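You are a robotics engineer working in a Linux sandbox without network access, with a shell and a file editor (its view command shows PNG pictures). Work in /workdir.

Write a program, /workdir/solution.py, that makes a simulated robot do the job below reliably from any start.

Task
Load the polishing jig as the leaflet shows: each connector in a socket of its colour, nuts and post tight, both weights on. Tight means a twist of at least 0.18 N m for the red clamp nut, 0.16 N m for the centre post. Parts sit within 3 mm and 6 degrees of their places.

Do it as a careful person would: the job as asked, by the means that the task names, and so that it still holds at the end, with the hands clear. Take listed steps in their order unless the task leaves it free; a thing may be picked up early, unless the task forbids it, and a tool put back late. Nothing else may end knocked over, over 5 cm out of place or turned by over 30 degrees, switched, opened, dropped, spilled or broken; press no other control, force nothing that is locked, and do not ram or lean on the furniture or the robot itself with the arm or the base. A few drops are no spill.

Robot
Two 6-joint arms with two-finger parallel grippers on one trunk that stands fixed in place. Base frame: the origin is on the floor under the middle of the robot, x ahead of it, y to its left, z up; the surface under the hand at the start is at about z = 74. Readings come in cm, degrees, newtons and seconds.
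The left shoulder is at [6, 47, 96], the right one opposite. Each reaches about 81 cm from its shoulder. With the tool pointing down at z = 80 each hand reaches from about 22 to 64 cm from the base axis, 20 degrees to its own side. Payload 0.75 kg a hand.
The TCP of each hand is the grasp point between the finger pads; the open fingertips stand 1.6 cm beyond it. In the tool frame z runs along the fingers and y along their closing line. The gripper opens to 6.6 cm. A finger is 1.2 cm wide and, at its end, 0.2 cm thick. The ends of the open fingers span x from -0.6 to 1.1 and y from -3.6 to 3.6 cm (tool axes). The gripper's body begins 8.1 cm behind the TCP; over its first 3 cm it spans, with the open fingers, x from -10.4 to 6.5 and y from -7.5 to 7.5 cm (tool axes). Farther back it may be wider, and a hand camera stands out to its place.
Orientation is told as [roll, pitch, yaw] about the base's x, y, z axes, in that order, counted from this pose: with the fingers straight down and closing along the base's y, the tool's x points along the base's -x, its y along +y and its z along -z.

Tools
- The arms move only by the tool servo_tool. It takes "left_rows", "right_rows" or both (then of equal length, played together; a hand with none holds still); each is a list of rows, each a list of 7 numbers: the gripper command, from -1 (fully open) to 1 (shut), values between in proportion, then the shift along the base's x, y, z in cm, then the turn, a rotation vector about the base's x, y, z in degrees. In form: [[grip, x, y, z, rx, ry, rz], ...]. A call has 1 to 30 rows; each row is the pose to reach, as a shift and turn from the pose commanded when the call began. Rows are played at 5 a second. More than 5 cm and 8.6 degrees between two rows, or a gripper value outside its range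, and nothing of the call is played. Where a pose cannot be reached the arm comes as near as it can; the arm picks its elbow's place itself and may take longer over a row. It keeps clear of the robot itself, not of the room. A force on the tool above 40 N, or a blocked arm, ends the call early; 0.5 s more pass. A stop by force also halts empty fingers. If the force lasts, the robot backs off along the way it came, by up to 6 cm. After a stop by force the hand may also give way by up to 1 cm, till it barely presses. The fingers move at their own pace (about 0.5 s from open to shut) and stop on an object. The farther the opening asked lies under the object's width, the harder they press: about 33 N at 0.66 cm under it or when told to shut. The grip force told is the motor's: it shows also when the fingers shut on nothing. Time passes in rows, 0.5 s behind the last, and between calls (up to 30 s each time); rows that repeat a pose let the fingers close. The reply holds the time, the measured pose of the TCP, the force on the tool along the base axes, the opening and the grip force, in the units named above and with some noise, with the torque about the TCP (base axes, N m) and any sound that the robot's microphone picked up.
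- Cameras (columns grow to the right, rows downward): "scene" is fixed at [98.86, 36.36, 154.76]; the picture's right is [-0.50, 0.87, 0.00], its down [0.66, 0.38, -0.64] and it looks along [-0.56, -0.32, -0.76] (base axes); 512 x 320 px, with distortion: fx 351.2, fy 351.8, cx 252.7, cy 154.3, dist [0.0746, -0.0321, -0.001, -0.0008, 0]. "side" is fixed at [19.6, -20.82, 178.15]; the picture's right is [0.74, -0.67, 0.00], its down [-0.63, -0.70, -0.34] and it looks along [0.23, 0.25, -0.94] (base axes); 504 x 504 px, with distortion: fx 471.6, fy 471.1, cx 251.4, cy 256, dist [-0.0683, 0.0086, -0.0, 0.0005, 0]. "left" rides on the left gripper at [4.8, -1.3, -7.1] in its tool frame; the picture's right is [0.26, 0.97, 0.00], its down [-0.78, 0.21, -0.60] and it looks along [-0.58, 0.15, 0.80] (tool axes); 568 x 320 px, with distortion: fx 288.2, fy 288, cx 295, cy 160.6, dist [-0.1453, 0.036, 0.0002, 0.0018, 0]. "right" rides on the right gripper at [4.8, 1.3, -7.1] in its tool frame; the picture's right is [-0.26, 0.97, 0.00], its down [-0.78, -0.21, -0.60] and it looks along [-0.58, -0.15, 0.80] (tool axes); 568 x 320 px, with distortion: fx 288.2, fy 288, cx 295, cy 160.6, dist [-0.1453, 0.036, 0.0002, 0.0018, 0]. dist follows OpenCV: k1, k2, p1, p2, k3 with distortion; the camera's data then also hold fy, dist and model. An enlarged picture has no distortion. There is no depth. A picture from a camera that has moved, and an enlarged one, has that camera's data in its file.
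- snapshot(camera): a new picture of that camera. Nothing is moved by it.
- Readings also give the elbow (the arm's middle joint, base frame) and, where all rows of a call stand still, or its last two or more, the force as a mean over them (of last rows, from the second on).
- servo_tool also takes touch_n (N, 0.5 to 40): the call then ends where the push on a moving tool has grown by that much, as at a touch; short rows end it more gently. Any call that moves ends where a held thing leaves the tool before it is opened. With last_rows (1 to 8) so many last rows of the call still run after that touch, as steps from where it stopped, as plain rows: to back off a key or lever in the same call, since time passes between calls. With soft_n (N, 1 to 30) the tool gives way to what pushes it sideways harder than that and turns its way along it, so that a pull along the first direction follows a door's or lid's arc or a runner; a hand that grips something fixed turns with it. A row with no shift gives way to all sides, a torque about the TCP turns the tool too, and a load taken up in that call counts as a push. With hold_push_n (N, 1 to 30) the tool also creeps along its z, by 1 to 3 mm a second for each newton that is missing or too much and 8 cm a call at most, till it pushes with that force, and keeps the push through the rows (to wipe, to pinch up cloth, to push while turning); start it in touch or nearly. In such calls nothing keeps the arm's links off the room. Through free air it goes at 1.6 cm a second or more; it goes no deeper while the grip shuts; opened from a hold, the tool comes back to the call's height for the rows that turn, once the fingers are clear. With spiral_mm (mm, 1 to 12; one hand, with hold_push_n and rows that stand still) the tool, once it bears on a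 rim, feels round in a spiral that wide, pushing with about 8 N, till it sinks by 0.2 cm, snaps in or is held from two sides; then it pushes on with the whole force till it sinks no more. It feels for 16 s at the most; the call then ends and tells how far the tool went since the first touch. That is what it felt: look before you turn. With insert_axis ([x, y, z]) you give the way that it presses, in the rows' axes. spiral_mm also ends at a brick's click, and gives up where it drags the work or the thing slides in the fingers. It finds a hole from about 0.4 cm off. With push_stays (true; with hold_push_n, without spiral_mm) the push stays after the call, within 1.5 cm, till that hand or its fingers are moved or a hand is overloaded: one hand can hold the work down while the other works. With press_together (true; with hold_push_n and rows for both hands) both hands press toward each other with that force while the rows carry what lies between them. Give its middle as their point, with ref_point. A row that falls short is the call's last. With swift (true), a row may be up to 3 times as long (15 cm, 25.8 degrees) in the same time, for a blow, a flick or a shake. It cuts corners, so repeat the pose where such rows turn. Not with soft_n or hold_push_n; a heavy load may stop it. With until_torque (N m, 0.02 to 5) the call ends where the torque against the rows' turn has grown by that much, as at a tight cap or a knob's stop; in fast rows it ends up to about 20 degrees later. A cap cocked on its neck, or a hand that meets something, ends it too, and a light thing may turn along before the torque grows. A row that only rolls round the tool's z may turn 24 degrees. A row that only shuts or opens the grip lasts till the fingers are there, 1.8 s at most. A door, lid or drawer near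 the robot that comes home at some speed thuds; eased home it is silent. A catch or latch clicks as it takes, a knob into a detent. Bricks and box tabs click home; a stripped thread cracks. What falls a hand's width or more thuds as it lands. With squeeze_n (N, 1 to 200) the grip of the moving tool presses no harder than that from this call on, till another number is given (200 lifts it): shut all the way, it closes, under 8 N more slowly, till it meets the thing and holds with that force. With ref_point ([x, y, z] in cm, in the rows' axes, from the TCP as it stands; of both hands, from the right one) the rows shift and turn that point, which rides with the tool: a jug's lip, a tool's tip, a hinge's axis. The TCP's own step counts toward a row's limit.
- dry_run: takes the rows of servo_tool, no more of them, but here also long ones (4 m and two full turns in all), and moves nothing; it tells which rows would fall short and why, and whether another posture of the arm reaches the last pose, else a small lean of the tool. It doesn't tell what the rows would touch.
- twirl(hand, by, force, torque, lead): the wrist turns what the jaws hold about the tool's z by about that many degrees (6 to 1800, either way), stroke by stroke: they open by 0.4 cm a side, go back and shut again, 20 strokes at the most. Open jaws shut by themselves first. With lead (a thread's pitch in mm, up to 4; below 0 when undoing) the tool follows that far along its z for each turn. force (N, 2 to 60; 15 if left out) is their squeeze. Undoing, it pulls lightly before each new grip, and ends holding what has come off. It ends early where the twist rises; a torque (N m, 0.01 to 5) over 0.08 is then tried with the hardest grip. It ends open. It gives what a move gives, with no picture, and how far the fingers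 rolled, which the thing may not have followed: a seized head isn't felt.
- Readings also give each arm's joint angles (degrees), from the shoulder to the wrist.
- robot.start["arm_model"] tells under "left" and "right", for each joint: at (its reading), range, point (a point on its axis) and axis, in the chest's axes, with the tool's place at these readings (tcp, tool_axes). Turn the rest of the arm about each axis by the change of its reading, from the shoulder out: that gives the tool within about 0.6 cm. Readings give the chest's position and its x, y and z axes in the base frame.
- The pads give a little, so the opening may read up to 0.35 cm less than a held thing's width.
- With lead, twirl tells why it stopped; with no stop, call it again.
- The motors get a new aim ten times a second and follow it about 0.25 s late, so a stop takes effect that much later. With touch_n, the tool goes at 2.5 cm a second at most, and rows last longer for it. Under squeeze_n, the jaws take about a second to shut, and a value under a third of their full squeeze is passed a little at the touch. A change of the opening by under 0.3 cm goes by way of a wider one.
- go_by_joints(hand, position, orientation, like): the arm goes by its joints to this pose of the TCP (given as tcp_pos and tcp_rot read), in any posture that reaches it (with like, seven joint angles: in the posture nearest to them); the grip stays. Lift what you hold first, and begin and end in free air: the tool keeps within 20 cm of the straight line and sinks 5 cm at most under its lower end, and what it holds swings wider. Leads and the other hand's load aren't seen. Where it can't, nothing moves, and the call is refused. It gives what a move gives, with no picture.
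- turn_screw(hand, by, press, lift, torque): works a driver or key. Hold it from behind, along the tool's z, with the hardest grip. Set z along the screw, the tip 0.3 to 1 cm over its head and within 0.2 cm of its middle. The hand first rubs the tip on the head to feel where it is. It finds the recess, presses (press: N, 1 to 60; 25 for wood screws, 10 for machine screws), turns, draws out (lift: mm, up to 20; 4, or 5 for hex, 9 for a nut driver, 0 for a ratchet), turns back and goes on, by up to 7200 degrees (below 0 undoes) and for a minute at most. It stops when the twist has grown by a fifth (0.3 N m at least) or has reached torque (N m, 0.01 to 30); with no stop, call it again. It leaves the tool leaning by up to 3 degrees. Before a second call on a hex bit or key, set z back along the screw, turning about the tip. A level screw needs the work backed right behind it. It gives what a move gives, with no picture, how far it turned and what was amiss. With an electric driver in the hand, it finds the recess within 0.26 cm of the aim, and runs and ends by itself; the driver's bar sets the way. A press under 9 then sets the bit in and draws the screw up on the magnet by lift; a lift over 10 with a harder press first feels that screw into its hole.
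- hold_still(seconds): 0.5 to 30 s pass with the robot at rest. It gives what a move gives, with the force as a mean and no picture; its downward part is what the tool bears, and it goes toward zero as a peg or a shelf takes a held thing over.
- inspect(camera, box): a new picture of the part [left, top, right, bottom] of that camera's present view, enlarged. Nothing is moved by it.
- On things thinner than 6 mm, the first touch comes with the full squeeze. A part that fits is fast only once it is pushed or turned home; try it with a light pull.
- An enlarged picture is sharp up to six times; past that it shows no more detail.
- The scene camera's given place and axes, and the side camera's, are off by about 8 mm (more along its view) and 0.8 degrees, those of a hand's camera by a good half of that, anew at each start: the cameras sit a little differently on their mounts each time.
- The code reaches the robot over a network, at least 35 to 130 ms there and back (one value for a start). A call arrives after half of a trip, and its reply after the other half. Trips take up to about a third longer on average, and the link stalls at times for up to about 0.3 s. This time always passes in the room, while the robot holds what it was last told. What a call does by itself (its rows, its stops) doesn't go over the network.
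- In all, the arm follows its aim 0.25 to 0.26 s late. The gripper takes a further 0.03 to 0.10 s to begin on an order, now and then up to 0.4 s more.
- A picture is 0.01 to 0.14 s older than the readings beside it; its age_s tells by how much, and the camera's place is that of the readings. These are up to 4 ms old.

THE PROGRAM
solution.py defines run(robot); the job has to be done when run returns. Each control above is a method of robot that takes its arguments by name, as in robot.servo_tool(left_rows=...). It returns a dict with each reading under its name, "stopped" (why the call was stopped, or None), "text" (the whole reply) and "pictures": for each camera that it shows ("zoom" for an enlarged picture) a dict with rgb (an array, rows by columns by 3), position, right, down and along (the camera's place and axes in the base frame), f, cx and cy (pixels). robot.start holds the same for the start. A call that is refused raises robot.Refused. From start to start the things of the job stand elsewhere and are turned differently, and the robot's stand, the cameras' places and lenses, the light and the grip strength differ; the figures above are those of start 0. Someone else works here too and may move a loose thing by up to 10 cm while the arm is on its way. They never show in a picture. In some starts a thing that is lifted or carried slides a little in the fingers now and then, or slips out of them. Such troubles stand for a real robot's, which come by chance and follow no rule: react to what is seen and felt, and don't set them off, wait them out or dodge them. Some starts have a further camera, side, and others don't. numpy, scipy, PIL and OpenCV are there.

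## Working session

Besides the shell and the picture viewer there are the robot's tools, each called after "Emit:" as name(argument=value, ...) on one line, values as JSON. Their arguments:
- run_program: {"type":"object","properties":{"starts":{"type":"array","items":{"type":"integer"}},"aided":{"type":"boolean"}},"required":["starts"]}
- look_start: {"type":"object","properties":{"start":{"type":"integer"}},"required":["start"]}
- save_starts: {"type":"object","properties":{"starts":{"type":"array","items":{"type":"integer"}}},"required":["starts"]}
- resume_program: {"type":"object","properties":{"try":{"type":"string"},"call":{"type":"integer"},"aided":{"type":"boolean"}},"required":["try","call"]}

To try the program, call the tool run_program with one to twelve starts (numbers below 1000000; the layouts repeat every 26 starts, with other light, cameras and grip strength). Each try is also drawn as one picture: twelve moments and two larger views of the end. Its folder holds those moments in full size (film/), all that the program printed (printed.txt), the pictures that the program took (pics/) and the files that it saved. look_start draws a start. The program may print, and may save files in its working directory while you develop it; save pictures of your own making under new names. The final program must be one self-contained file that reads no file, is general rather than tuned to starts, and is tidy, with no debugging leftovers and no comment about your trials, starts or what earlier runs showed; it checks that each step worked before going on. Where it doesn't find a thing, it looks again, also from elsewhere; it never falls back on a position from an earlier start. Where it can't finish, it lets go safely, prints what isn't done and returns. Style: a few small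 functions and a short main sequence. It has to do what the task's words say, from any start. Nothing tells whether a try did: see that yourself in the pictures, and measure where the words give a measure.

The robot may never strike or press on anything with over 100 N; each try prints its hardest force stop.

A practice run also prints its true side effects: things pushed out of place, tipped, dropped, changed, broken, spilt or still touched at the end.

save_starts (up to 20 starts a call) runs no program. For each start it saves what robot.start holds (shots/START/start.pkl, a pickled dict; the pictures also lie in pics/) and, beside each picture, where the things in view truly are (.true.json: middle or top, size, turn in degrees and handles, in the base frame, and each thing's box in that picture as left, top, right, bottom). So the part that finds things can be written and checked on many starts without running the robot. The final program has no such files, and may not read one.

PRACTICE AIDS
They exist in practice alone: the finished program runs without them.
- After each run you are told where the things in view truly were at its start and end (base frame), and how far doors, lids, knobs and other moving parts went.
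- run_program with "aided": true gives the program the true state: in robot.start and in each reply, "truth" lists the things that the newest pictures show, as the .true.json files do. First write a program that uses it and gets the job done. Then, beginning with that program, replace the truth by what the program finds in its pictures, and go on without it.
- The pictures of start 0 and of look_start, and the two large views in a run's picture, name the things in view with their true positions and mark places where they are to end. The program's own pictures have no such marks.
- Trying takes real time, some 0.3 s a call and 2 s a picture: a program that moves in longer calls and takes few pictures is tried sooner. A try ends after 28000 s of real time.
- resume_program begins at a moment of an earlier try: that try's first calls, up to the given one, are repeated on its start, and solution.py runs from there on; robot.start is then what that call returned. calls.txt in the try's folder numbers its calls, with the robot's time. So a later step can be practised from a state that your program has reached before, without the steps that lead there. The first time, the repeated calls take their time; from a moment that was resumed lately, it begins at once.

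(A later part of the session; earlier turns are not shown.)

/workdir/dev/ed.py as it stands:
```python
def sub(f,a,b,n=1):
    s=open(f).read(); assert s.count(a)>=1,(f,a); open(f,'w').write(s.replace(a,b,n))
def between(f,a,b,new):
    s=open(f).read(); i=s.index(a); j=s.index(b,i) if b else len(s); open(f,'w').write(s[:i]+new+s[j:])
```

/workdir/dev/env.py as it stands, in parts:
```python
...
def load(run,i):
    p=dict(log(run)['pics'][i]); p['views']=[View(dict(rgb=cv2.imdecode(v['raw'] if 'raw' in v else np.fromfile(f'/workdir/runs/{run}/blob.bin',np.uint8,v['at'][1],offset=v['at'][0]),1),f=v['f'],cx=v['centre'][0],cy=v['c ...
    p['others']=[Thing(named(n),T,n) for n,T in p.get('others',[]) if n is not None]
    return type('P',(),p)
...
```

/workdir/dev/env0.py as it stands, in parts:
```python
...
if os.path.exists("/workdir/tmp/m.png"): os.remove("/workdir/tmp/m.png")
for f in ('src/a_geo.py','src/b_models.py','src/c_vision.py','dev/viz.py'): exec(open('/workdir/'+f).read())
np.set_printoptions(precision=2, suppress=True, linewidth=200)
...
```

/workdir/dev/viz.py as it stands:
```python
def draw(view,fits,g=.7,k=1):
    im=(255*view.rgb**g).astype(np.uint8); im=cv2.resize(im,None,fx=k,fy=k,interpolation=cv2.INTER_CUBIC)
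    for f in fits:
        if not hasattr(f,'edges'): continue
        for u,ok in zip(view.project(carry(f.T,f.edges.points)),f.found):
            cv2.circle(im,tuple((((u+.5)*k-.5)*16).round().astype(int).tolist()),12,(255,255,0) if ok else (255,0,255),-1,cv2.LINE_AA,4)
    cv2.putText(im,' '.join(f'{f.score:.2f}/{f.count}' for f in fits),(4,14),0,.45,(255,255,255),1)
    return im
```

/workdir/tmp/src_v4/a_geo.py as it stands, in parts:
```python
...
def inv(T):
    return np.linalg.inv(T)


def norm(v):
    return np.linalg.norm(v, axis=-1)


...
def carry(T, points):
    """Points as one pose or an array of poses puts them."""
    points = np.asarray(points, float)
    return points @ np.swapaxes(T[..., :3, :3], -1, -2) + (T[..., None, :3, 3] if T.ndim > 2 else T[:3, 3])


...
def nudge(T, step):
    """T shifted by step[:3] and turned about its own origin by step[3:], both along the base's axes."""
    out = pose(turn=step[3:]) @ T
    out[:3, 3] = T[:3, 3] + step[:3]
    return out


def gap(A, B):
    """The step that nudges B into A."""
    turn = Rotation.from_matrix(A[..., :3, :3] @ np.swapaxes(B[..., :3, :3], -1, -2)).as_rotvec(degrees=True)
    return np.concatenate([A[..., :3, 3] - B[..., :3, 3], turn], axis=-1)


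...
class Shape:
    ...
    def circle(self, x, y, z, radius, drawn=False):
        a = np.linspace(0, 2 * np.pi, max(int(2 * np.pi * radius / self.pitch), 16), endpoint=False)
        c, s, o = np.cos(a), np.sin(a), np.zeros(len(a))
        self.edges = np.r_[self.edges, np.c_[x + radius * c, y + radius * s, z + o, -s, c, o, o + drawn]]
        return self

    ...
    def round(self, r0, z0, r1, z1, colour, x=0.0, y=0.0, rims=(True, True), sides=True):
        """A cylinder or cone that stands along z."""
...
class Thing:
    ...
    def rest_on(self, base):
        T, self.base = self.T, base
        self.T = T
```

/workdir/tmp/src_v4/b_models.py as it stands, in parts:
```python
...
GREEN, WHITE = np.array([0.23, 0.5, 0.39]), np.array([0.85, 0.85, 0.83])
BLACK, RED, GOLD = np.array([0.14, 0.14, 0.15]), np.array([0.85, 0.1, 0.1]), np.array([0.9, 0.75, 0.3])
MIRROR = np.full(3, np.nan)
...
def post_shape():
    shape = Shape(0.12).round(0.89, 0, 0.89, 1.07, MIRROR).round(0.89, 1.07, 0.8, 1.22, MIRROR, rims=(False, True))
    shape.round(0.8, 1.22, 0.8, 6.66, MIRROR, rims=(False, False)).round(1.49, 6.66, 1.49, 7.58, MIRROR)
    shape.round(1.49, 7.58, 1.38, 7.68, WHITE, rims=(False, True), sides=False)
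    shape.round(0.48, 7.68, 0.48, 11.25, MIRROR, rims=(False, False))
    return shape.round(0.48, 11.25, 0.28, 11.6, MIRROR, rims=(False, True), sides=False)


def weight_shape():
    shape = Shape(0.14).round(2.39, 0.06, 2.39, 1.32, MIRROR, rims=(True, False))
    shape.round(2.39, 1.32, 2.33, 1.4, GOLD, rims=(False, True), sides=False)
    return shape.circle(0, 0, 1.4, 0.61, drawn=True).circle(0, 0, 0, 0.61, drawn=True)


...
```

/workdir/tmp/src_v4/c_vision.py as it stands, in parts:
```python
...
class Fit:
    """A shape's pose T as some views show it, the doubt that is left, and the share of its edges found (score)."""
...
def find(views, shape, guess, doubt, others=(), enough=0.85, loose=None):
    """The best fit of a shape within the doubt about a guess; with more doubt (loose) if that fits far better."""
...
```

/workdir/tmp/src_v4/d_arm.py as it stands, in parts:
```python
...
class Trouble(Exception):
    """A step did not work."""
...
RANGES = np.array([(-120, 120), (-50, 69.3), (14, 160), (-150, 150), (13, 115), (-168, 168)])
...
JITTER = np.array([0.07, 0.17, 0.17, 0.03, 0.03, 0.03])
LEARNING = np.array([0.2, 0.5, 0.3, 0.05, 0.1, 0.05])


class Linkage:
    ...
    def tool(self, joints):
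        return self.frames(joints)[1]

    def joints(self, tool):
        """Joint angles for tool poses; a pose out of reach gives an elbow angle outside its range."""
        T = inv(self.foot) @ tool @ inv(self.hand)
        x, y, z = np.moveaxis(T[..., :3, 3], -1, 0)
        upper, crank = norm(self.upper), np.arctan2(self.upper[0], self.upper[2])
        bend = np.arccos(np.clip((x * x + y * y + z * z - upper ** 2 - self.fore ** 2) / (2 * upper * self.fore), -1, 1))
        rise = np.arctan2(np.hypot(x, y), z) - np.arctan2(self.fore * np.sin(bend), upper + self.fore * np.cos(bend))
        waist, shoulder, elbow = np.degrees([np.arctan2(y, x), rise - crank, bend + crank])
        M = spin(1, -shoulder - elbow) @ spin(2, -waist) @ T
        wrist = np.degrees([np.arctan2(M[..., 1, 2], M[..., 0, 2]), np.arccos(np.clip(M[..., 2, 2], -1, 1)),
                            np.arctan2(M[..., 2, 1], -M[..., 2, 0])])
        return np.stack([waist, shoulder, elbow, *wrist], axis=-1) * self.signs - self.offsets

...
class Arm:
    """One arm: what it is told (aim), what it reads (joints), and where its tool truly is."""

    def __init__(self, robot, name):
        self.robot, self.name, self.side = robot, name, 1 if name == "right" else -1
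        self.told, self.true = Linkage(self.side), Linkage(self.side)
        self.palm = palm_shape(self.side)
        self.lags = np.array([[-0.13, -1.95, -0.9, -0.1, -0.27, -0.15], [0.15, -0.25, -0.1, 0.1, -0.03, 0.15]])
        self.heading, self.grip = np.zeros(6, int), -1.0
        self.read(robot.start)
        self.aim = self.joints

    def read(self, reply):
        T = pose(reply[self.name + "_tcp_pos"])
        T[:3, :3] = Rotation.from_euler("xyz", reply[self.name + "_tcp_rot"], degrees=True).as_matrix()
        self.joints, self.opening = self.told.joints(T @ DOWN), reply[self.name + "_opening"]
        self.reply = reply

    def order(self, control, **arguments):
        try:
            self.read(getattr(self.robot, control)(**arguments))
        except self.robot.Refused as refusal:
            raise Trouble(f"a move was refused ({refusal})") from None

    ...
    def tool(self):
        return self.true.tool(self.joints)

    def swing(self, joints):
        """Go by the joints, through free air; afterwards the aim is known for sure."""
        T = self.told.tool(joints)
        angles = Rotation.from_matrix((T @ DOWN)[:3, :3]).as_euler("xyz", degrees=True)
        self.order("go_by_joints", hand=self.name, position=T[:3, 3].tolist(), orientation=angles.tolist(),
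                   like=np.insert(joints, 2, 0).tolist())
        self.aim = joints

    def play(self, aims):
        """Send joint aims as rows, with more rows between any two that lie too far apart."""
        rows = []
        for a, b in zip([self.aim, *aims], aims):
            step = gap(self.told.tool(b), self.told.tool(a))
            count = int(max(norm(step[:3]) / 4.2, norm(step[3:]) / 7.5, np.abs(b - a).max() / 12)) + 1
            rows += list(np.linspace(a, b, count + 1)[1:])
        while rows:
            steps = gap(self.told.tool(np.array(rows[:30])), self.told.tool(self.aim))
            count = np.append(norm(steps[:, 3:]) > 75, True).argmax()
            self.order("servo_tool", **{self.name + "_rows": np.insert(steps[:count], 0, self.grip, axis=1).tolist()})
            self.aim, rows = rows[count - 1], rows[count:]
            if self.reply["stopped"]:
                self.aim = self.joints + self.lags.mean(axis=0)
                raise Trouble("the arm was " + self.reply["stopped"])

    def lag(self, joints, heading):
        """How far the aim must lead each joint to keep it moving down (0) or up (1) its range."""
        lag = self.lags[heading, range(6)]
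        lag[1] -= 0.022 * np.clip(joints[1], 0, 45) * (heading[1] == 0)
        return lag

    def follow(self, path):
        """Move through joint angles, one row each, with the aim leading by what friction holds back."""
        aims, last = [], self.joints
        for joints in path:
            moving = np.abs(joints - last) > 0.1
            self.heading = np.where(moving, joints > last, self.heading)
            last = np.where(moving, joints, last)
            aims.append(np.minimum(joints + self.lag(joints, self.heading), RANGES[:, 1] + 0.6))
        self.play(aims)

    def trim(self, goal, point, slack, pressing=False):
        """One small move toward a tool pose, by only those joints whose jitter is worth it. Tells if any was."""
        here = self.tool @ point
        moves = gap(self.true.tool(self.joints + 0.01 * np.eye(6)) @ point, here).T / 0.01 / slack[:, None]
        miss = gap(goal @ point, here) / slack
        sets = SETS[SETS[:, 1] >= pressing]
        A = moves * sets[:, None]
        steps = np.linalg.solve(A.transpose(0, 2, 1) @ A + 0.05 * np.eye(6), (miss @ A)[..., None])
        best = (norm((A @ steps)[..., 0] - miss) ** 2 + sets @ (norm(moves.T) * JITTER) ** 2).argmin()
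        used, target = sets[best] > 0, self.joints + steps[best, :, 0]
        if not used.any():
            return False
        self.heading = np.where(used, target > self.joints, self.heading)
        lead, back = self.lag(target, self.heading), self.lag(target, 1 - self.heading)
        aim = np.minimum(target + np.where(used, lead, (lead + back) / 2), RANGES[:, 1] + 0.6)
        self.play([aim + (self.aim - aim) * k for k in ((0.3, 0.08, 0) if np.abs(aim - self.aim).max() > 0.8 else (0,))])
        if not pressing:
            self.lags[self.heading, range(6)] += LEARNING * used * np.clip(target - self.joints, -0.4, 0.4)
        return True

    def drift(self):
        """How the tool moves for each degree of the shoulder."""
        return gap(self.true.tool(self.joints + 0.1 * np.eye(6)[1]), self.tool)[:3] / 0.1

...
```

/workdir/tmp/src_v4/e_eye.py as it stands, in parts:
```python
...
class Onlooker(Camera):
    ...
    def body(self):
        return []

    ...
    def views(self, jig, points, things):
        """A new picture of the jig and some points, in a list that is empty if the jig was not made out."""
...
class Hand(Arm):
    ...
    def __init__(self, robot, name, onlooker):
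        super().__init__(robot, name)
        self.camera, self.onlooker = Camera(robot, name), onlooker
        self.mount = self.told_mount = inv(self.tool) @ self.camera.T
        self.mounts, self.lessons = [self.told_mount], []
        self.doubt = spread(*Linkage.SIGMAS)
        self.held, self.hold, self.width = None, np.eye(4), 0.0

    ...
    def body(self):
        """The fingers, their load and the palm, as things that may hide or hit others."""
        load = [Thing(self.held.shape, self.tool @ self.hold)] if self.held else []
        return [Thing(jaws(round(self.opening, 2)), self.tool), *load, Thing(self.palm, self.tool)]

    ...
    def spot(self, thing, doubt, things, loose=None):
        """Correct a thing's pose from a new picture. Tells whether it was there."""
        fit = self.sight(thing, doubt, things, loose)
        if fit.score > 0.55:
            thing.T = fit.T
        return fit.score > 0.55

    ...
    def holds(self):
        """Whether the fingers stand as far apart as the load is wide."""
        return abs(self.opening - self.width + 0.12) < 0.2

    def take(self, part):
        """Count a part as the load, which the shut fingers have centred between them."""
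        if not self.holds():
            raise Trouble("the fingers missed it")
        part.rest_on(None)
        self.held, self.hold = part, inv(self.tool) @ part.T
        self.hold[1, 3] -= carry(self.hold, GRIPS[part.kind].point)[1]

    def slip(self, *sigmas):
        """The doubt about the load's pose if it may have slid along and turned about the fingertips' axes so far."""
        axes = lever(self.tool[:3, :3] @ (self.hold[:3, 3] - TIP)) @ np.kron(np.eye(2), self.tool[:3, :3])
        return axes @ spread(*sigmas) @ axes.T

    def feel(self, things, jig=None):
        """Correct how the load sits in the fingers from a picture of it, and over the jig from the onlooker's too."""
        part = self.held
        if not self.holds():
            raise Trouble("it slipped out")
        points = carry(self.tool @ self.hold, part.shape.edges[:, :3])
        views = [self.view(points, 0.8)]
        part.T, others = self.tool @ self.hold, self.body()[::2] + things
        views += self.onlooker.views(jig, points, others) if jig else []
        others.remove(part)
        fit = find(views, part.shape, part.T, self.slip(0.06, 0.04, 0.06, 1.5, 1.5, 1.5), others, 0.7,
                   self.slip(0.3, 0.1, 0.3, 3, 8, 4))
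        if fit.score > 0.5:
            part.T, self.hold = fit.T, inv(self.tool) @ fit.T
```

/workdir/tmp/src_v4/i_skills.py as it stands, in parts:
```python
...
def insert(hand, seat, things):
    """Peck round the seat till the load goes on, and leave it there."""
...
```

```bash
cd /workdir && cat mk.sh; cat dev/x2.py dev/x3.py; cat dev/mock.py; cat dev/ed.py; cat dev/t.sh; cat dev/tr.py; ls dev tmp | head -150
```

```text
#!/bin/bash
cat src/*.py dev/hook.py "$@" > solution.py; python3 -m py_compile solution.py
START={}
KIND={'clamp bar':'bar','red clamp nut':'nut','centre post':'post','ring weight':'weight','blue stub connector':'blue','teal stub connector':'teal','beige stub connector':'beige','connector rack':'rack'}
run1=run
def run(robot):
    t=time.process_time()
    try: run1(Spy(robot))
    finally: dump(); print('cpu',round(time.process_time()-t),'pics',len(PICS))
def outside(robot,cam,P,half):
    c=Camera(type('R',(),dict(start=START or robot.start)),cam); c.robot=robot; r=c.take(c.T,np.array([P],float),half); snap(View(r))
def save(name,hands,things):
    pickle.dump(dict(n=len(LOG),on={k:v for k,v in hands[0].onlooker.__dict__.items() if k!='robot'},hands=[{k:v for k,v in h.__dict__.items() if k in("width",'aim','joints','opening','grip','heading','lags','doubt','mount','told_mount','hold','mounts','lessons')}|dict(errors=h.true.errors,held=things.index(h.held) if h.held else None,camera={k:v for k,v in h.camera.__dict__.items() if k!='robot'}) for h in hands],things=[(t.kind,t.T,things.index(t.base) if t.base else None) for t in things],cleared=[t.cleared for t in things]),open(f'state_{name}.pkl','wb')); print('CHECKPOINT',name,len(LOG))
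def restore(robot,path):
    START.update(pickle.load(open('/workdir/shots/%d/start.pkl'%(int(path.split('start')[1].split('/')[0])%26),'rb')))
    d=pickle.load(open(path,'rb')); hands=[]; on=Onlooker.__new__(Onlooker); on.__dict__.update(d['on']); on.robot=robot
    things=[STAND if k=='stand' else Thing(SHAPES[k],T,k) for k,T,b in d['things']]
    for t,c in zip(things,d.get('cleared',[])): t.cleared=c
    for t,(k,T,b) in zip(things,d['things']):
        if b is not None: t.rest_on(things[b])
    for name,v in zip(('left','right'),d['hands']):
        h=Hand.__new__(Hand); h.robot,h.name,h.side=robot,name,1 if name=='right' else -1
        h.told,h.true,h.palm=Linkage(h.side),Linkage(h.side,v.pop('errors')),palm_shape(h.side)
        h.camera=Camera.__new__(Camera); h.camera.__dict__.update(v.pop('camera')); h.camera.robot=robot; h.onlooker=on
        h.__dict__.update(v); h.held=None if h.held is None else things[h.held]; hands.append(h)
    return hands,things
import inspect as _insp
def trace(name,show=lambda *a,**k:''):
    f=globals()[name]
    def g(*a,**k):
        t=time.process_time(); print(f'> {name} c{len(LOG)}',show(*a,**k))
        r=f(*a,**k)
        return r
    globals()[name]=g
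def after(name,show):
    f=globals()[name]
    def g(*a,**k):
        r=f(*a,**k); print(f'  < {name} c{len(LOG)}',show(r,*a,**k)); return r
    globals()[name]=g
trace('pick',lambda h,p,g,t:f'{h.name} {p.kind} az{AZIMUTHS[g[0]]} sl{SLANTS[g[1]]} {p.T[:3,3]} tilt {tilt_of(p.T):.0f}')
trace('insert',lambda h,s,t:f'{s.name} az{heading_of(h.tool[:,2]):.0f}')
trace('set_down',lambda h,e,t:f'{e[:3,3]} tilt {tilt_of(e):.0f}'); trace('survey',lambda h,t,w:[k for k in w if sum(x.kind==k for x in t)<w[k]])
after('peck',lambda r,h,g:f'{gap(h.tool@h.hold,g@h.hold)}')
after('sink',lambda r,h,g:f'{gap(h.tool@h.hold,g@h.hold)}')
after('gauge',lambda r,*a:r if r is None else round(r,2))
after('widest_arc',lambda r,*a:(r[0].name,SLANTS[r[1]],r[2],r[3]))
after('next_leg',lambda r,*a:f'cpu {time.process_time():.0f}')
_orbit=orbit
def orbit(hand,part,start,angle,*a):
    r=_orbit(hand,part,start,angle,*a)
    if angle<0: print(f'  orbit c{len(LOG)} to {heading_of(hand.tool[:,2]):.0f}',np.array(hand.reply[hand.name+'_torque']),hand.opening)
    return r
_fill=fill; DONE=[]
def fill(hands,seats,things):
    print(f'== {seats[0].name} c{len(LOG)} t{LOG[-1]["o"].get("time_s") if LOG else 0}'); _fill(hands,seats,things); DONE.append(1); save(f's{len(DONE)}',hands,things); dump()
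_ready=get_ready
def get_ready(hands,things):
    j=_ready(hands,things); save('survey',hands,things); print('THINGS',*[f'{t.kind}{t.T[:3,3].round(1).tolist()}/{tilt_of(t.T):.0f}' for t in things]); return j
after('clearing_leg',lambda r,*a:r and (r[3].kind,r[2][:3,3]))
after('miss_of',lambda r,*a:np.array(r))
after('stands',lambda r,*a:r)
trace('recover'); trace('screw'); trace('stroke',lambda h,p,g,a,b,s:f'{a} {b} {s}')
TROUBLES=[]; _recover=recover
class Enough(Exception): pass
def recover(hands,part,things):
    TROUBLES.append(1); dump()
    if len(TROUBLES)>MOST or len(LOG)>2600: print('Stopped by dev'); raise Enough
    _recover(hands,part,things); print('THINGS',*[f'{t.kind}{t.T[:3,3].round(1).tolist()}/{tilt_of(t.T):.0f}' for t in things if t.kind in GRIPS])
MOST=6
_run2=run
def run(robot):
    with suppress(Enough): _run2(robot)
def resume(robot,path,first):
    hands,things=restore(robot,path); jig=next(t for t in things if t.kind=='jig'); DONE.extend([0]*first)
    seats=seats_of(jig)
    for k in range(first,len(seats)): fill(hands,seats[k:],things)
    print('The jig is loaded.'); clear_off(hands,things)
exec(open('/workdir/dev/env.py').read())
from ranges import truth as _truth
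JIGS=[(51,2),(51,2),(51,7),(56,2),(51,-8),(51,2),(51,-3),(51,-8),(51,2),(51,-8),(51,2),(51,-8),(56,7),(56,-3),(51,2),(56,-8),(51,-8),(56,-3),(51,-3),(51,2),(51,2),(51,-8),(51,-3),(56,2),(56,-3),(51,2)]
KIND={'clamp bar':'bar','red clamp nut':'nut','centre post':'post','ring weight':'weight','blue stub connector':'blue','teal stub connector':'teal','beige stub connector':'beige'}
LEAF={0: (69.2, 6.4, 1.9), 1: (68.5, 1.6, -1.8), 2: (67.3, 3.0, -1.1), 3: (71.3, -5.8, 8.8), 4: (65.7, 1.6, -1.4), 5: (67.1, 5.0, -0.5), 6: (70.6, -2.8, 0.1), 7: (71.2, 1.6, 0.6), 8: (69.6, 1.7, 4.2), 9: (69.7, -7.4, -3.0), 10: (69.5, 7.6, -2.3), 11: (69.5, -5.2, -0.7), 12: (74.5, 4.4, 2.1), 13: (73.8, -15.9, 2.3), 14: (70.8, -0.7, 2.0), 15: (74.3, -7.8, 0.0), 16: (67.0, -2.7, 1.0), 17: (74.6, -4.5, 2.0), 18: (69.5, -2.6, -0.1), 19: (70.1, 1.2, -2.2), 20: (68.8, 3.8, 0.2), 21: (67.3, -14.2, -8.8), 22: (68.1, 2.4, -1.1), 23: (72.2, 6.6, 1.1), 24: (75.5, -4.5, 1.4), 25: (69.8, 3.1, 1.4)}
def layout(s):
    jx,jy=JIGS[s]; jig=Thing(SHAPES['jig'],pose((jx,jy,PLATE_TOP)),'jig'); mk=lambda k,x,y,a=0:Thing(SHAPES[k],pose((x,y,TABLE))@spin(2,a),k)
    th=[STAND,jig,mk('leaflet',*LEAF[s]),mk('nut rest',jx-6.5,jy-23.5,90),mk('post rest',jx+1.5,jy-16.5)]; seen=[]
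    for t in _truth(s):
        if t['name'] in KIND and all(norm(np.array(t['centre'])-c)>.5 for c in seen):
            seen.append(np.array(t['centre'])); k=KIND[t['name']]; sh=SHAPES[k]
            th.append(Thing(sh,pose(t['centre'])@spin(2,t['yaw'])@spin(1,t['tilt'])@pose(-(sh.low+sh.high)/2),k))
    C=[t for t in th if t.kind in PLASTIC]; rack=mk('rack',*np.mean([c.T[:2,3] for c in C],0),heading_of(C[0].T[:,0])); th.append(rack)
    for c in C: c.rest_on(rack)
    return th,jig
OUT=[]
class H(Hand):
    def __init__(s,side):
        s.side=side; s.name='LR'[side>0]; s.true=s.told=Linkage(side); s.palm=palm_shape(side); s.joints=s.true.joints(parking(s)); s.opening=OPEN; s.held=None; s.hold=np.eye(4); s.width=0; s.shut=False
        s.mount=pose((4.8,1.3*side,-7.1)); s.mount[:3,:3]=Rotation.from_matrix(np.c_[(-.26*side,.97,0),(-.78,-.21*side,-.6),(-.58,-.15*side,.8)]).as_matrix()
        s.camera=Camera.__new__(Camera); s.camera.lens=np.array([[288.,0,295],[0,288,160],[0,0,1]]); s.camera.dist=np.zeros(5); s.camera.size=np.array([568,320]); s.target=None
    def follow(s,path):
        path=np.array(path); r=np.minimum(path-RANGES[:,0],RANGES[:,1]-path).min()
        fn=sys._getframe(2).f_code.co_name
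        if r<-.5: OUT.append(f'[limit{r:.0f} {fn}]')
        others=[t for t in TH if t is not s.held and t is not s.target]; tools=s.true.tool(path)
        for nm,sh in (('f',jaws(round(s.opening,2))),('p',s.palm)):
            c=clearance(sh,tools,others).min()
            if c<0: OUT.append(f'[{nm}{c:.1f} {fn} {min(others,key=lambda t:clearance(sh,tools,[t]).min()).kind}]')
        s.joints=path[-1]
    def swing(s,j): s.joints=j
    def spot(s,thing,*a): return True
    def feel(s,*a): s.held.T=s.tool@s.hold
    def holds(s): return True
    def unsure(s,T): return SLID
    def tap(s,d): pass
def set_jaws(h,o): h.opening=o if o else h.width
def settle(h,goal,*a): h.follow([h.true.joints(goal)])
def sight_jig(*a): return True
def gauge(h,seat,th): seat.part.T=seat.T; return 0
def slides_home(h,seat,th): settle(h,seat.T@inv(h.hold)); return True
def miss_of(h,seat,th): h.feel(); return 0,0
def orbit(hand,part,start,angle,pace=6):
    c=pose(part.T[:3,3]); hand.follow(hand.true.joints(c@spin(2,np.linspace(0,angle,8))@inv(c)@start)); return .4 if abs(angle)<16 and pace==6 and 0 else 0
def screw(hand,seat,slant,first,last,things):
    part=seat.part; hand.target=part; grasp=lambda azimuth: pose(part.T[:3,3])@spin(2,azimuth)@GRIPS[part.kind].poses[0,slant]
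    OUT.append(f'~{hand.name}{first-last}'); set_jaws(hand,gape(GRIPS[part.kind].widths[0])); approach(hand,lambda:grasp(first)@BACK,seat.base,things); glide(hand,grasp(first)); orbit(hand,part,grasp(first),last-first); orbit(hand,part,grasp(last),first-last); glide(hand,hand.tool@BACK)
_pick,_sd,_leg,_cl=pick,set_down,next_leg,clearing_leg
def clearing_leg(hands,seats,things):
    r=_cl(hands,seats,things)
    if r: OUT.append('!'); return next_leg(hands,seats[0],things,r)
def next_leg(hands,seat,things,r=None):
    h,g,E,p=r=r or _leg(hands,seat,things); o=[t for t in things if t is not p]
    OUT.append(f"{p.kind[:2]}:{h.name}{SLANTS[g[1]]}{'s'*(abs(GRIPS[p.kind].skews[g[0]])//15)}/{grasp_costs(h,p,p.T,o)[g]:.0f}+{grasp_costs(h,p,E,o)[GRIPS[p.kind].square[g[0]],g[1]]:.0f}"+('>' if E[2,3]<PLATE_TOP-.1 or norm(gap(E,seat.T)[:3])>.1 else '')); h.target=p; h.width=GRIPS[p.kind].widths[g[0]]; return r
def set_down(h,E,th):
    p=h.held; _sd(h,E,th); p.T=resting(p,carry(E,GRIPS[p.kind].point),heading_of(E[:,2]),GRIPS[p.kind].lying) if tilt_of(E)>95 else E
def recover(*a): raise Trouble('x')
_p=print
def print(*a): OUT.append(' '.join(map(str,a)))
if __name__=='__main__':
  for s in eval(sys.argv[1]):
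    TH,jig=layout(s); hands=[H(-1),H(1)]; OUT.clear(); t0=time.process_time()
    SE=seats_of(jig)
    for k,seat in enumerate(SE):
        try: fill(hands,SE[k:],TH)
        except Trouble:
            p=next(t for t in TH if t.kind==seat.kind and t.base is not jig) if not seat.part else seat.part
            p.rest_on(jig); p.T=seat.T
            for h in hands: h.held=None; h.joints=h.true.joints(parking(h))
    _p(s,JIGS[s],*OUT,f'cpu {time.process_time()-t0:.0f}',flush=True)
def sub(f,a,b,n=1):
    s=open(f).read(); assert s.count(a)>=1,(f,a); open(f,'w').write(s.replace(a,b,n))
def between(f,a,b,new):
    s=open(f).read(); i=s.index(a); j=s.index(b,i) if b else len(s); open(f,'w').write(s[:i]+new+s[j:])
#!/bin/bash
# t.sh RUN from_call to_call
awk -v a=$2 -v b=$3 '{if (match($0,/ c[0-9]+/)) c=substr($0,RSTART+2,RLENGTH-2)+0; if (c>=a && c<=b) print}' /workdir/runs/$1/trace.txt | grep -v '^> stroke' | awk '/orbit/{s=$0; gsub(/[\[\]]/," ",s); split(s,w," "); printf "%s/%s ",w[4],w[7]; next}{print}' | sed 's/  */ /g; s/\[ /[/g' | cut -c1-${4:-260}
exec(open('/workdir/dev/env.py').read())
run,name=sys.argv[1:3]
for c in eval(sys.argv[3]): print(c,*[t[1:] for t in true_at(run,c,name)])
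dev:
base0.py
calib.py
calls.py
e1.py
e10.py
e11.py
e12.py
e13.py
e14.py
e15.py
e16.py
e17.py
e2.py
e3.py
e4.py
e5.py
e6.py
e7.py
e8.py
e9.py
ed.py
env.py
env0.py
ev.py
hook.py
kin.py
lay.py
mock.py
models0.py
mont.py
plot.py
show.py
t.sh
tr.py
tw.py
viz.py
x0.py
x1.py
x2.py
x3.py

tmp:
a.png
a.py
an.py
b.png
b.py
c.png
c.py
err.pkl
f0.txt
f11.txt
f14.txt
f17.txt
f2.txt
f23.txt
f3.txt
f5.txt
f7.txt
f9.txt
feel1.py
feel2.py
fr.py
fr2.py
lag.pkl
lag028.pkl
lag10.py
lag11.py
lag2.py
lag3.py
lag4.py
lag5.py
lag6.py
lag7.py
lag8.py
lag9.py
lagdata.py
m.png
m0.txt
m1.txt
m2.png
o1
p.png
seq.pkl
sets.pkl
sh.py
sheet0.png
sheet18.png
sheet9.png
src_v1
src_v2
src_v3
src_v4
t1.py
t10.py
t11.py
t12.py
t13.py
t14.py
t15.py
t16.py
t17.py
t18.py
t2.py
t3.py
t4.py
t5.py
t6.py
t7.py
t8.py
t9.py
top.py
```

```bash
cd /workdir && cat dev/hook.py dev/env.py; cat tmp/lag2.py; cat tmp/lag11.py; ls runs | tail -20; du -sh runs; df -h /workdir | tail -1
```

```text
import pickle,time,os
np.set_printoptions(precision=2, suppress=True, linewidth=200)
LOG=[];PICS=[]
_print=print; _TR=open('trace.txt','w',buffering=1)
def print(*a):
    _print(*a,file=_TR)
    if str(a[0]).startswith(('Trouble','Stopped','The jig','cpu')): _print(f'c{len(LOG)}',*a)
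class Spy:
    def __init__(s,r): s.r=r; s.start=r.start; s.Refused=r.Refused; s.n=0
    def __getattr__(s,k):
        f=getattr(s.r,k)
        def g(**kw):
            o=f(**kw); s.n+=1
            LOG.append(dict(call=k,kw=kw,o={a:b for a,b in o.items() if a not in('pictures','truth')},truth=pickle.dumps(o.get('truth')) if k=='inspect' else None))
            return o
        return g
def dump(**kw): pickle.dump(dict(log=LOG,pics=PICS,**kw),open('log.pkl','wb'))
def drawn(view,shape,T,others,label):
    im=(255*view.rgb**.8).astype(np.uint8); e=Edges(view,shape,T,others)
    if len(e.pixels)>2:
        e.seek(2)
        for u,ok in zip(e.pixels,e.found(np.zeros(6))):
            cv2.circle(im,tuple((u*16).round().astype(int).tolist()),10,(255,255,0) if ok else (255,0,255),-1,cv2.LINE_AA,4)
    cv2.putText(im,label,(4,14),0,.5,(255,255,255),1); return im
_BLOB=open('blob.bin','wb')
def keep(v):
    b=cv2.imencode('.png',(v.rgb*255).round().astype(np.uint8))[1].tobytes(); at=_BLOB.tell(); _BLOB.write(b); _BLOB.flush()
    return dict(at=(at,len(b)),T=v.T,f=v.f,centre=v.centre)
def note(views,shape,guess,doubt,others,f):
    raw=keep
    PICS.append(dict(views=[raw(v) for v in views],guess=guess,doubt=doubt,shape=name_of(shape),others=[(name_of(t.shape),t.T) for t in others],fit=f.T,score=f.score,count=f.count,log=len(LOG)))
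    print(f'    #{len(PICS)-1} c{len(LOG)} {name_of(shape)}{"*"*len(views)} {f.score:.2f}/{f.count}',gap(f.T,guess))
_find=find; DEPTH=[0]
def find(views,shape,guess,doubt,others=(),*a,**k):
    DEPTH[0]+=1; f=_find(views,shape,guess,doubt,others,*a,**k); DEPTH[0]-=1
    if not DEPTH[0]: note(views,shape,guess,doubt,others,f)
    return f
def snap(v,**k):
    PICS.append(dict(views=[keep(v)],log=len(LOG),**k))

def name_of(shape):
    for k,v in {**SHAPES,'stand':STAND.shape}.items():
        if v is shape: return k
    if len(shape.firsts)==4 and shape.low[2]<-20: return 'palm%d'%(1 if shape.skin[shape.skin[:,0]>6,1].mean()>0 else -1)
    return round(2*np.abs(shape.skin[np.abs(shape.skin[:,2]-TIP[2])<.02,1]).min(),2) if (np.abs(shape.skin[:,2]-TIP[2])<.02).any() else None

_ov=Overview.__init__
def _ovi(s,eye,*a):
    _ov(s,eye,*a); h=isinstance(eye,Hand); snap(s.view,shape='overview',**(dict(tool=eye.tool,opening=eye.opening,side=eye.side) if h else {})); print(f'  #{len(PICS)-1} overview',eye.name,eye.tool[:3,3] if h else '')
Overview.__init__=_ovi
import sys,pickle,time,glob,os; sys.path.insert(0,'/workdir/dev'); sys.path.insert(0,'/workdir'); from mont import mont

for f in sorted(glob.glob('/workdir/src/*.py'))+['/workdir/dev/viz.py']: exec(compile(open(f).read(),f,'exec'))
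np.set_printoptions(precision=2, suppress=True, linewidth=200)
RUNS={}
def log(run):
    if run not in RUNS: RUNS[run]=pickle.load(open(f'/workdir/runs/{run}/log.pkl','rb'))
    return RUNS[run]
PALMS={'palm1':palm_shape(1),'palm-1':palm_shape(-1)}
def named(n): return jaws(float(n)) if not isinstance(n,str) else SHAPES.get(n) or PALMS.get(n) or STAND.shape
def load(run,i):
    p=dict(log(run)['pics'][i]); p['views']=[View(dict(rgb=cv2.imdecode(v['raw'] if 'raw' in v else np.fromfile(f'/workdir/runs/{run}/blob.bin',np.uint8,v['at'][1],offset=v['at'][0]),1),f=v['f'],cx=v['centre'][0],cy=v['centre'][1]),v['T']) for v in p.get('views',[p])]
    p['others']=[Thing(named(n),T,n) for n,T in p.get('others',[]) if n is not None]
    return type('P',(),p)
exec('def drawn('+open('/workdir/dev/hook.py').read().split('def drawn(')[1].split('def note(')[0])
def true_at(run,c,name=None,near=None):
    L=log(run)['log']
    while not L[c-1].get('truth') or not pickle.loads(L[c-1]['truth']): c-=1
    return [(t['name'][:12],t['centre'],t['tilt'],t['yaw']) for t in pickle.loads(L[c-1]['truth']) if (name is None or name in t['name']) and (near is None or norm(np.array(t['centre'][:2])-near)<3)]
exec(open('/workdir/dev/env.py').read())
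D=pickle.load(open('tmp/lag028.pkl','rb'))
K=Linkage(1)
for j in range(6):
  for up in (0,1):
    rows=[]
    for d in D:
        if d['bad'] or d['grip']>.9: continue
        dA=np.diff(d['A'][:,j])*(2*up-1); mv=(d['q'][j]-d['q0'][j])*(2*up-1)
        if dA.min()>-.02 and mv>.2:
            q=d['q']; rows.append((d['s'],d['side']=='right',d['A'][-1,j]-q[j],mv,len(dA),dA[-1],*q))
    R=np.array(rows); y=R[:,2]
    big=R[:,3]>1.5
    print(f'J{j+1} up{up} n{len(R)} big {np.median(y[big]):.2f}±{y[big].std():.2f} small {np.median(y[~big]):.2f}±{y[~big].std():.2f} | per arm', ' '.join(f'{np.median(y[(R[:,0]==s)&(R[:,1]==r)]):.2f}' for s in np.unique(R[:,0]) for r in (0,1)))
exec(open('/workdir/dev/env.py').read())
D=pickle.load(open('tmp/lag028.pkl','rb'))
KS={'left':Linkage(-1),'right':Linkage(1)}
R=[];P=[];V=[]
for d in D:
    K=KS[d['side']]; q=d['q']; mv=q-d['q0']; A=d['A']; dA=np.diff(A,axis=0); sg=np.sign(mv)
    ok=((dA[-5:]*sg).min(axis=0)>-.02)&(abs(mv)>.5)&(d['grip']<.9)&(not d['bad'])
    if ok.all():
        lz=-(K.tool(q+0.1*np.eye(6))[:,2,3]-K.tool(q)[2,3])/.1
        lag=np.where(mv>0,[.15,.47-.87*lz[1],0,.11,.15,.16],[-.16,-.11-2.75*lz[1],-.7,-.1,-.15,-.17])-1.3*lz*[0,0,0,1,.5,0]
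        R.append(gap(K.tool(q+lag),K.tool(A[-1]))); P.append(K.tool(A[-1])[:3,3]); V.append(np.r_[gap(K.tool(A[-1]),K.tool(A[-2])),gap(K.tool(A[-1]),K.tool(A[0]))])
R,P,V=map(np.array,(R,P,V)); print(len(R),1.48*np.median(abs(R-np.median(R,0)),0),np.median(R,0)); R=R.clip(-.6,.6)
print(np.corrcoef(R.T))
for k in range(3):
    per=np.arange(.05,1,.0005); pw=[abs(np.mean((R[:,k]-R[:,k].mean())*np.exp(2j*np.pi*P[:,k]/p))) for p in per]; print(k,per[np.argmax(pw)],max(pw),np.median(pw))
print(np.corrcoef(np.c_[R,V].T)[:6,6:])
026_start1
026_start3
027_start0
027_start1
027_start3
027_start5
027_start8
027_start9
028_start0
028_start1
028_start11
028_start14
028_start17
028_start2
028_start23
028_start25
028_start3
028_start5
028_start7
028_start9
4.1G	runs
/dev/vda        252G  5.5G   76G   7% /
```

View /workdir/start0/pics/000_scene.png

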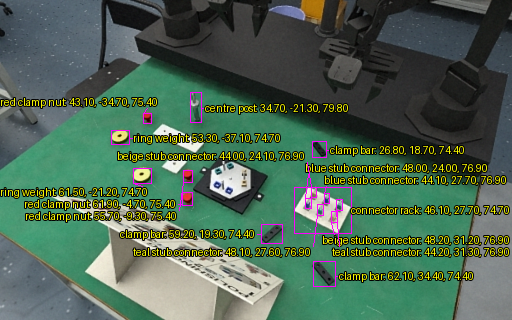

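```bash
cd /workdir && cat tmp/feel1.py; echo ------; cat tmp/feel2.py; ls -t tmp | head -20; cat dev/tw.py
```

```text
exec(open('/workdir/dev/env.py').read())
NAME={'bar':'clamp bar','nut':'red clamp nut','post':'centre post','weight':'ring weight','blue':'blue stub','teal':'teal stub','beige':'beige stub'}
def cases(run):
    G=log(run); L=G['log']; jigT=None; tj=None
    for c in L:
        if c.get('truth') and pickle.loads(c['truth']):
            for t in pickle.loads(c['truth']):
                if 'jig' in t['name'] or 'polishing' in t['name']: tj=t
        if tj: break
    for i,p in enumerate(G['pics']):
        if p.get('shape') in NAME and len(p['views'])==2 and p['doubt'][2,2]<.05:
            jig=next(T for n,T in p['others'] if n=='jig'); sh=SHAPES[p['shape']]
            ts=[t for k in (p['log']-1,p['log']-2) if L[k].get('truth') for t in (pickle.loads(L[k]['truth']) or []) if NAME[p['shape']] in t['name']]
            yield i,p,jig,ts,tj
def err(T,shape,jig,ts,tj):
    sh=SHAPES[shape]; rel=carry(inv(jig)@T,(sh.low+sh.high)/2)
    es=[rel-(np.array(t['centre'])-(*tj['centre'][:2],76.2)) for t in ts]
    return min(es,key=norm) if es else np.full(3,np.nan)
if __name__=='__main__':
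  for d in sorted(glob.glob('runs/028_*')):
    E={}
    for i,p,jig,ts,tj in cases(d[5:]):
        e=err(p['fit'],p['shape'],jig,ts,tj); E.setdefault(p['shape'] if p['shape'] not in PLASTIC else 'c',[]).append((i,*e,p['score']))
    print(d[9:],tj['name'],tj['centre'],tj['yaw'])
    for k,v in E.items():
        v=np.array(v); print('   ',k,len(v),'med',np.nanmedian(v[:,1:4],0),'bad',[f'{int(x[0])}:{norm(x[1:4]):.2f}/{x[4]:.2f}' for x in v if norm(x[1:4])>.24][:12])
    RUNS.clear()
------
exec(open('/workdir/tmp/feel1.py').read().split("if __name__")[0])
def loose_of(p):
    # rebuild the loose doubt from the fingers' pose
    tool=next(t.T for t in p.others if not isinstance(t.kind,str)); hold=inv(tool)@p.guess
    axes=lever(tool[:3,:3]@(hold[:3,3]-TIP))@np.kron(np.eye(2),tool[:3,:3]); return axes@spread(0.3,0.1,0.3,3,8,4)@axes.T
run=sys.argv[1]; rows=[]
for i,p,jig,ts,tj in cases(run):
    if run=='028_start5' and 202<i<262 or run=='028_start3' and i>246: continue
    P=load(run,i); sh=SHAPES[P.shape]; lo=loose_of(P); others=[t for t in P.others]
    e=lambda f:norm(err(f.T,P.shape,jig,ts,tj))
    a=find(P.views,sh,P.guess,P.doubt,others,.7,lo)
    h=find(P.views[:1],sh,P.guess,P.doubt,others,.7,lo)
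    b=Fit(P.views,sh,h.T,P.doubt,others)
    c=Fit(P.views,sh,P.guess,P.doubt,others)
    rows.append((e(a),e(h),e(b),e(c)))
    if max(rows[-1])>.22: print(run,i,P.shape,np.array(rows[-1]),np.array([a.score,h.score,b.score,c.score]))
print(run,'rms',np.sqrt(np.nanmean(np.square(rows),0)).round(3))
f23.txt
f9.txt
f0.txt
f2.txt
f7.txt
f14.txt
f5.txt
f3.txt
f11.txt
f17.txt
feel2.py
feel1.py
m.png
t18.py
lag11.py
lag10.py
lag9.py
lag8.py
lag7.py
lag6.py
import sys,re,glob,pickle
for d in sorted(glob.glob(f'/workdir/runs/{sys.argv[1]}_*'),key=lambda d:int(d.split('start')[1])):
    print(d.split('/')[-1]); cur=None; out=[]
    def flush():
        if cur: 
            st=[s for s in cur['s'] if s]; free=[s[-1] for s in st[:-3]] or [0]
            print(f"   {cur['n'][:18]:18} {cur['a']} n={len(st)} small={sum(len(s)>1 for s in st)} free {min(free):.2f}..{max(free):.2f} last",' | '.join(' '.join(f'{x:.2f}' for x in s[-5:]) for s in st[-3:]),'g',*cur['g'])
    name=''
    for l in open(d+'/trace.txt'):
        if l.startswith('=='): name=l[7:].strip()
        if '< widest_arc' in l: flush(); cur=dict(n=name,a=re.sub(r'np.int64|[() \']','',l.split(' ',5)[-1].strip()),s=[],g=[])
        if cur and l.startswith('> stroke'): cur['s'].append([])
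        if cur and l.startswith('  orbit') and cur['s'] and name==cur['n']: cur['s'][-1].append(float(l.split('[')[1].split(']')[0].split()[2]))
        if cur and '< gauge' in l and name==cur['n']: cur['g'].append(l.split()[-1])
    flush()
    L=pickle.load(open(d+'/log.pkl','rb'))['log']
    odd=[(i+1,l[:90]) for i,c in enumerate(L) for l in c['o']['text'].split('\n') if c['call']!='inspect' and not re.match(r'(time_s|left_|right_|chest)',l) and l.strip()]
    if len(sys.argv)>2: print('   ',odd[:8],len(odd))
```

```bash
cd /workdir && cat > tmp/edit1.py <<'EOF'
import sys; sys.path.insert(0,'dev')
from ed import *
# models
f='src/b_models.py'
sub(f,"shape.round(0.8, 1.22, 0.8, 6.66, MIRROR, rims=(False, False)).round(1.49, 6.66, 1.49, 7.58, MIRROR)","shape.round(0.8, 1.22, 0.8, 6.76, MIRROR, rims=(False, False)).round(1.49, 6.76, 1.49, 7.68, MIRROR)")
sub(f,"shape.round(1.49, 7.58, 1.38, 7.68, WHITE","shape.round(1.49, 7.68, 1.38, 7.78, WHITE")
sub(f,"shape.round(0.48, 7.68, 0.48, 11.25","shape.round(0.48, 7.78, 0.48, 11.25")
sub(f,"shape.round(2.39, 1.32, 2.33, 1.4, GOLD","shape.round(2.39, 1.32, 2.36, 1.37, GOLD")
sub(f,"shape.circle(0, 0, 1.4, 0.61, drawn=True).circle(0, 0, 0, 0.61, drawn=True)","shape.circle(0, 0, 1.37, 0.64, drawn=True).circle(0, 0, 0.06, 0.64, drawn=True)")
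# arm
f='src/d_arm.py'
sub(f,"LEARNING = np.array([0.2, 0.5, 0.3, 0.05, 0.1, 0.05])\n","""
# How far the aim must lead each joint that moves down (first row) or up its range: a fixed part,
# and a part for each cm that the tool sinks with a degree of that joint, with more for a heavy load.
LAGS = np.array([[-0.15, -0.11, -0.68, -0.1, -0.15, -0.16], [0.15, 0.47, -0.02, 0.1, 0.15, 0.16]])
SAGS = np.array([[0, 2.75, 0, 1.3, 0.65, 0], [0, 0.87, 0, 1.3, 0.65, 0]])
LOAD_SAGS = np.array([[0, 0.35, 0.35, 0, 0, 0], [0, 0.1, 0.1, 0, 0, 0]])
""")
sub(f,'''"""One arm: what it is told (aim), what it reads (joints), and where its tool truly is."""''','''"""One arm: what it is told (aim, and as a pose sent), what it reads (joints), and where its tool truly is."""''')
between(f,"        self.lags = np.array","    def read(self","""        self.heading, self.grip, self.held = np.zeros(6, int), -1.0, None
        self.read(robot.start)
        self.aim, self.sent = self.joints, self.told.tool(self.joints)

""")
sub(f,"""                   like=np.insert(joints, 2, 0).tolist())
        self.aim = joints
""","""                   like=np.insert(joints, 2, 0).tolist())
        self.aim, self.sent = joints, T
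""")
between(f,"    def play(self","    def trim(self",'''    def play(self, aims):
        """Send joint aims as rows, rounded as the robot takes them, with more between any two that lie far apart."""
        aims, rows = np.clip(aims, *(RANGES + (-0.6, 0.6)).T), []
        for a, b in zip([self.aim, *aims], aims):
            step = gap(self.told.tool(b), self.told.tool(a))
            count = int(max(norm(step[:3]) / 4.2, norm(step[3:]) / 7.5, np.abs(b - a).max() / 12)) + 1
            rows += list(np.linspace(a, b, count + 1)[1:])
        while rows:
            steps = gap(self.told.tool(np.array(rows[:30])), self.sent).round(2)
            count = np.append(norm(steps[:, 3:]) > 75, True).argmax()
            self.order("servo_tool", **{self.name + "_rows": np.insert(steps[:count], 0, self.grip, axis=1).tolist()})
            self.aim, self.sent, rows = rows[count - 1], nudge(self.sent, steps[count - 1]), rows[count:]
            if self.reply["stopped"]:
                self.aim, self.sent = self.joints, self.told.tool(self.joints)
                raise Trouble("the arm was " + self.reply["stopped"])

    def lag(self, joints, heading):
        """How far the aim must lead each joint to keep it moving down (0) or up (1) its range."""
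        heights = self.told.tool(joints + 0.1 * np.eye(7, 6))[:, 2, 3]
        heavy = bool(self.held) and self.held.kind in ("post", "weight")
        return (LAGS + (SAGS + heavy * LOAD_SAGS) * (heights[:6] - heights[6]) / 0.1)[heading, range(6)]

    def follow(self, path):
        """Move through joint angles, one row each, with the aim leading by what friction holds back."""
        aims, last = [], self.joints
        for joints in path:
            moving = np.abs(joints - last) > 0.1
            self.heading = np.where(moving, joints > last, self.heading)
            last = np.where(moving, joints, last)
            aims.append(joints + self.lag(joints, self.heading))
        self.play(aims)

''')
between(f,"        aim = np.minimum(target","    def drift",'''        aim = target + np.where(used, lead, (lead + back) / 2)
        left = (0.3, 0.08, 0) if np.abs(aim - self.aim).max() > 0.8 else (0,)
        self.play([aim + (self.aim - aim) * share for share in left])
        return True

''')
sub(f,"""        bend = np.arccos(np.clip((x * x + y * y + z * z - upper ** 2 - self.fore ** 2) / (2 * upper * self.fore), -1, 1))
""","""        stretch = (x * x + y * y + z * z - upper ** 2 - self.fore ** 2) / (2 * upper * self.fore)
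        bend = np.arccos(np.clip(stretch, -1, 1))
""")
# eye
f='src/e_eye.py'
sub(f,"self.held, self.hold, self.width = None, np.eye(4), 0.0","self.hold, self.width = np.eye(4), 0.0")
sub(f,"""        if fit.score > 0.55:
            thing.T = fit.T
        return fit.score > 0.55""","""        there = fit.score > (0.4 if thing.kind in ("post", "weight") else 0.5)
        if there:
            thing.T = fit.T
        return there""")
sub(f,"""        if not self.holds():
            raise Trouble("the fingers missed it")
        part.rest_on(None)""","""        part.rest_on(None)""")
between(f,"        points = carry(self.tool @ self.hold, part.shape","",'''        points = carry(self.tool @ self.hold, part.shape.edges[:, :3])
        view, firm = self.view(points, 0.8), self.slip(0.06, 0.04, 0.06, 1.5, 1.5, 1.5)
        part.T, others = self.tool @ self.hold, self.body()[::2] + [thing for thing in things if thing is not part]
        fit = find([view], part.shape, part.T, firm, others, 0.7, self.slip(0.3, 0.1, 0.3, 3, 8, 4))
        if fit.score > 0.45:
            part.T = fit.T
        if jig:
            fit = Fit([view, *self.onlooker.views(jig, points, [*others, part])], part.shape, part.T, firm, others)
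            part.T = fit.T if fit.score > 0.45 else part.T
        self.hold = inv(self.tool) @ part.T
''')
EOF
python3 tmp/edit1.py && grep -n "def between" -A3 dev/ed.py; tail -22 src/e_eye.py
```

```text
3:def between(f,a,b,new):
4-    s=open(f).read(); i=s.index(a); j=s.index(b,i) if b else len(s); open(f,'w').write(s[:i]+new+s[j:])
        self.hold[1, 3] -= carry(self.hold, GRIPS[part.kind].point)[1]

    def slip(self, *sigmas):
        """The doubt about the load's pose if it may have slid along and turned about the fingertips' axes so far."""
        axes = lever(self.tool[:3, :3] @ (self.hold[:3, 3] - TIP)) @ np.kron(np.eye(2), self.tool[:3, :3])
        return axes @ spread(*sigmas) @ axes.T

    def feel(self, things, jig=None):
        """Correct how the load sits in the fingers from a picture of it, and over the jig from the onlooker's too."""
        part = self.held
        if not self.holds():
            raise Trouble("it slipped out")
        points = carry(self.tool @ self.hold, part.shape.edges[:, :3])
        view, firm = self.view(points, 0.8), self.slip(0.06, 0.04, 0.06, 1.5, 1.5, 1.5)
        part.T, others = self.tool @ self.hold, self.body()[::2] + [thing for thing in things if thing is not part]
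        fit = find([view], part.shape, part.T, firm, others, 0.7, self.slip(0.3, 0.1, 0.3, 3, 8, 4))
        if fit.score > 0.45:
            part.T = fit.T
        if jig:
            fit = Fit([view, *self.onlooker.views(jig, points, [*others, part])], part.shape, part.T, firm, others)
            part.T = fit.T if fit.score > 0.45 else part.T
        self.hold = inv(self.tool) @ part.T
```

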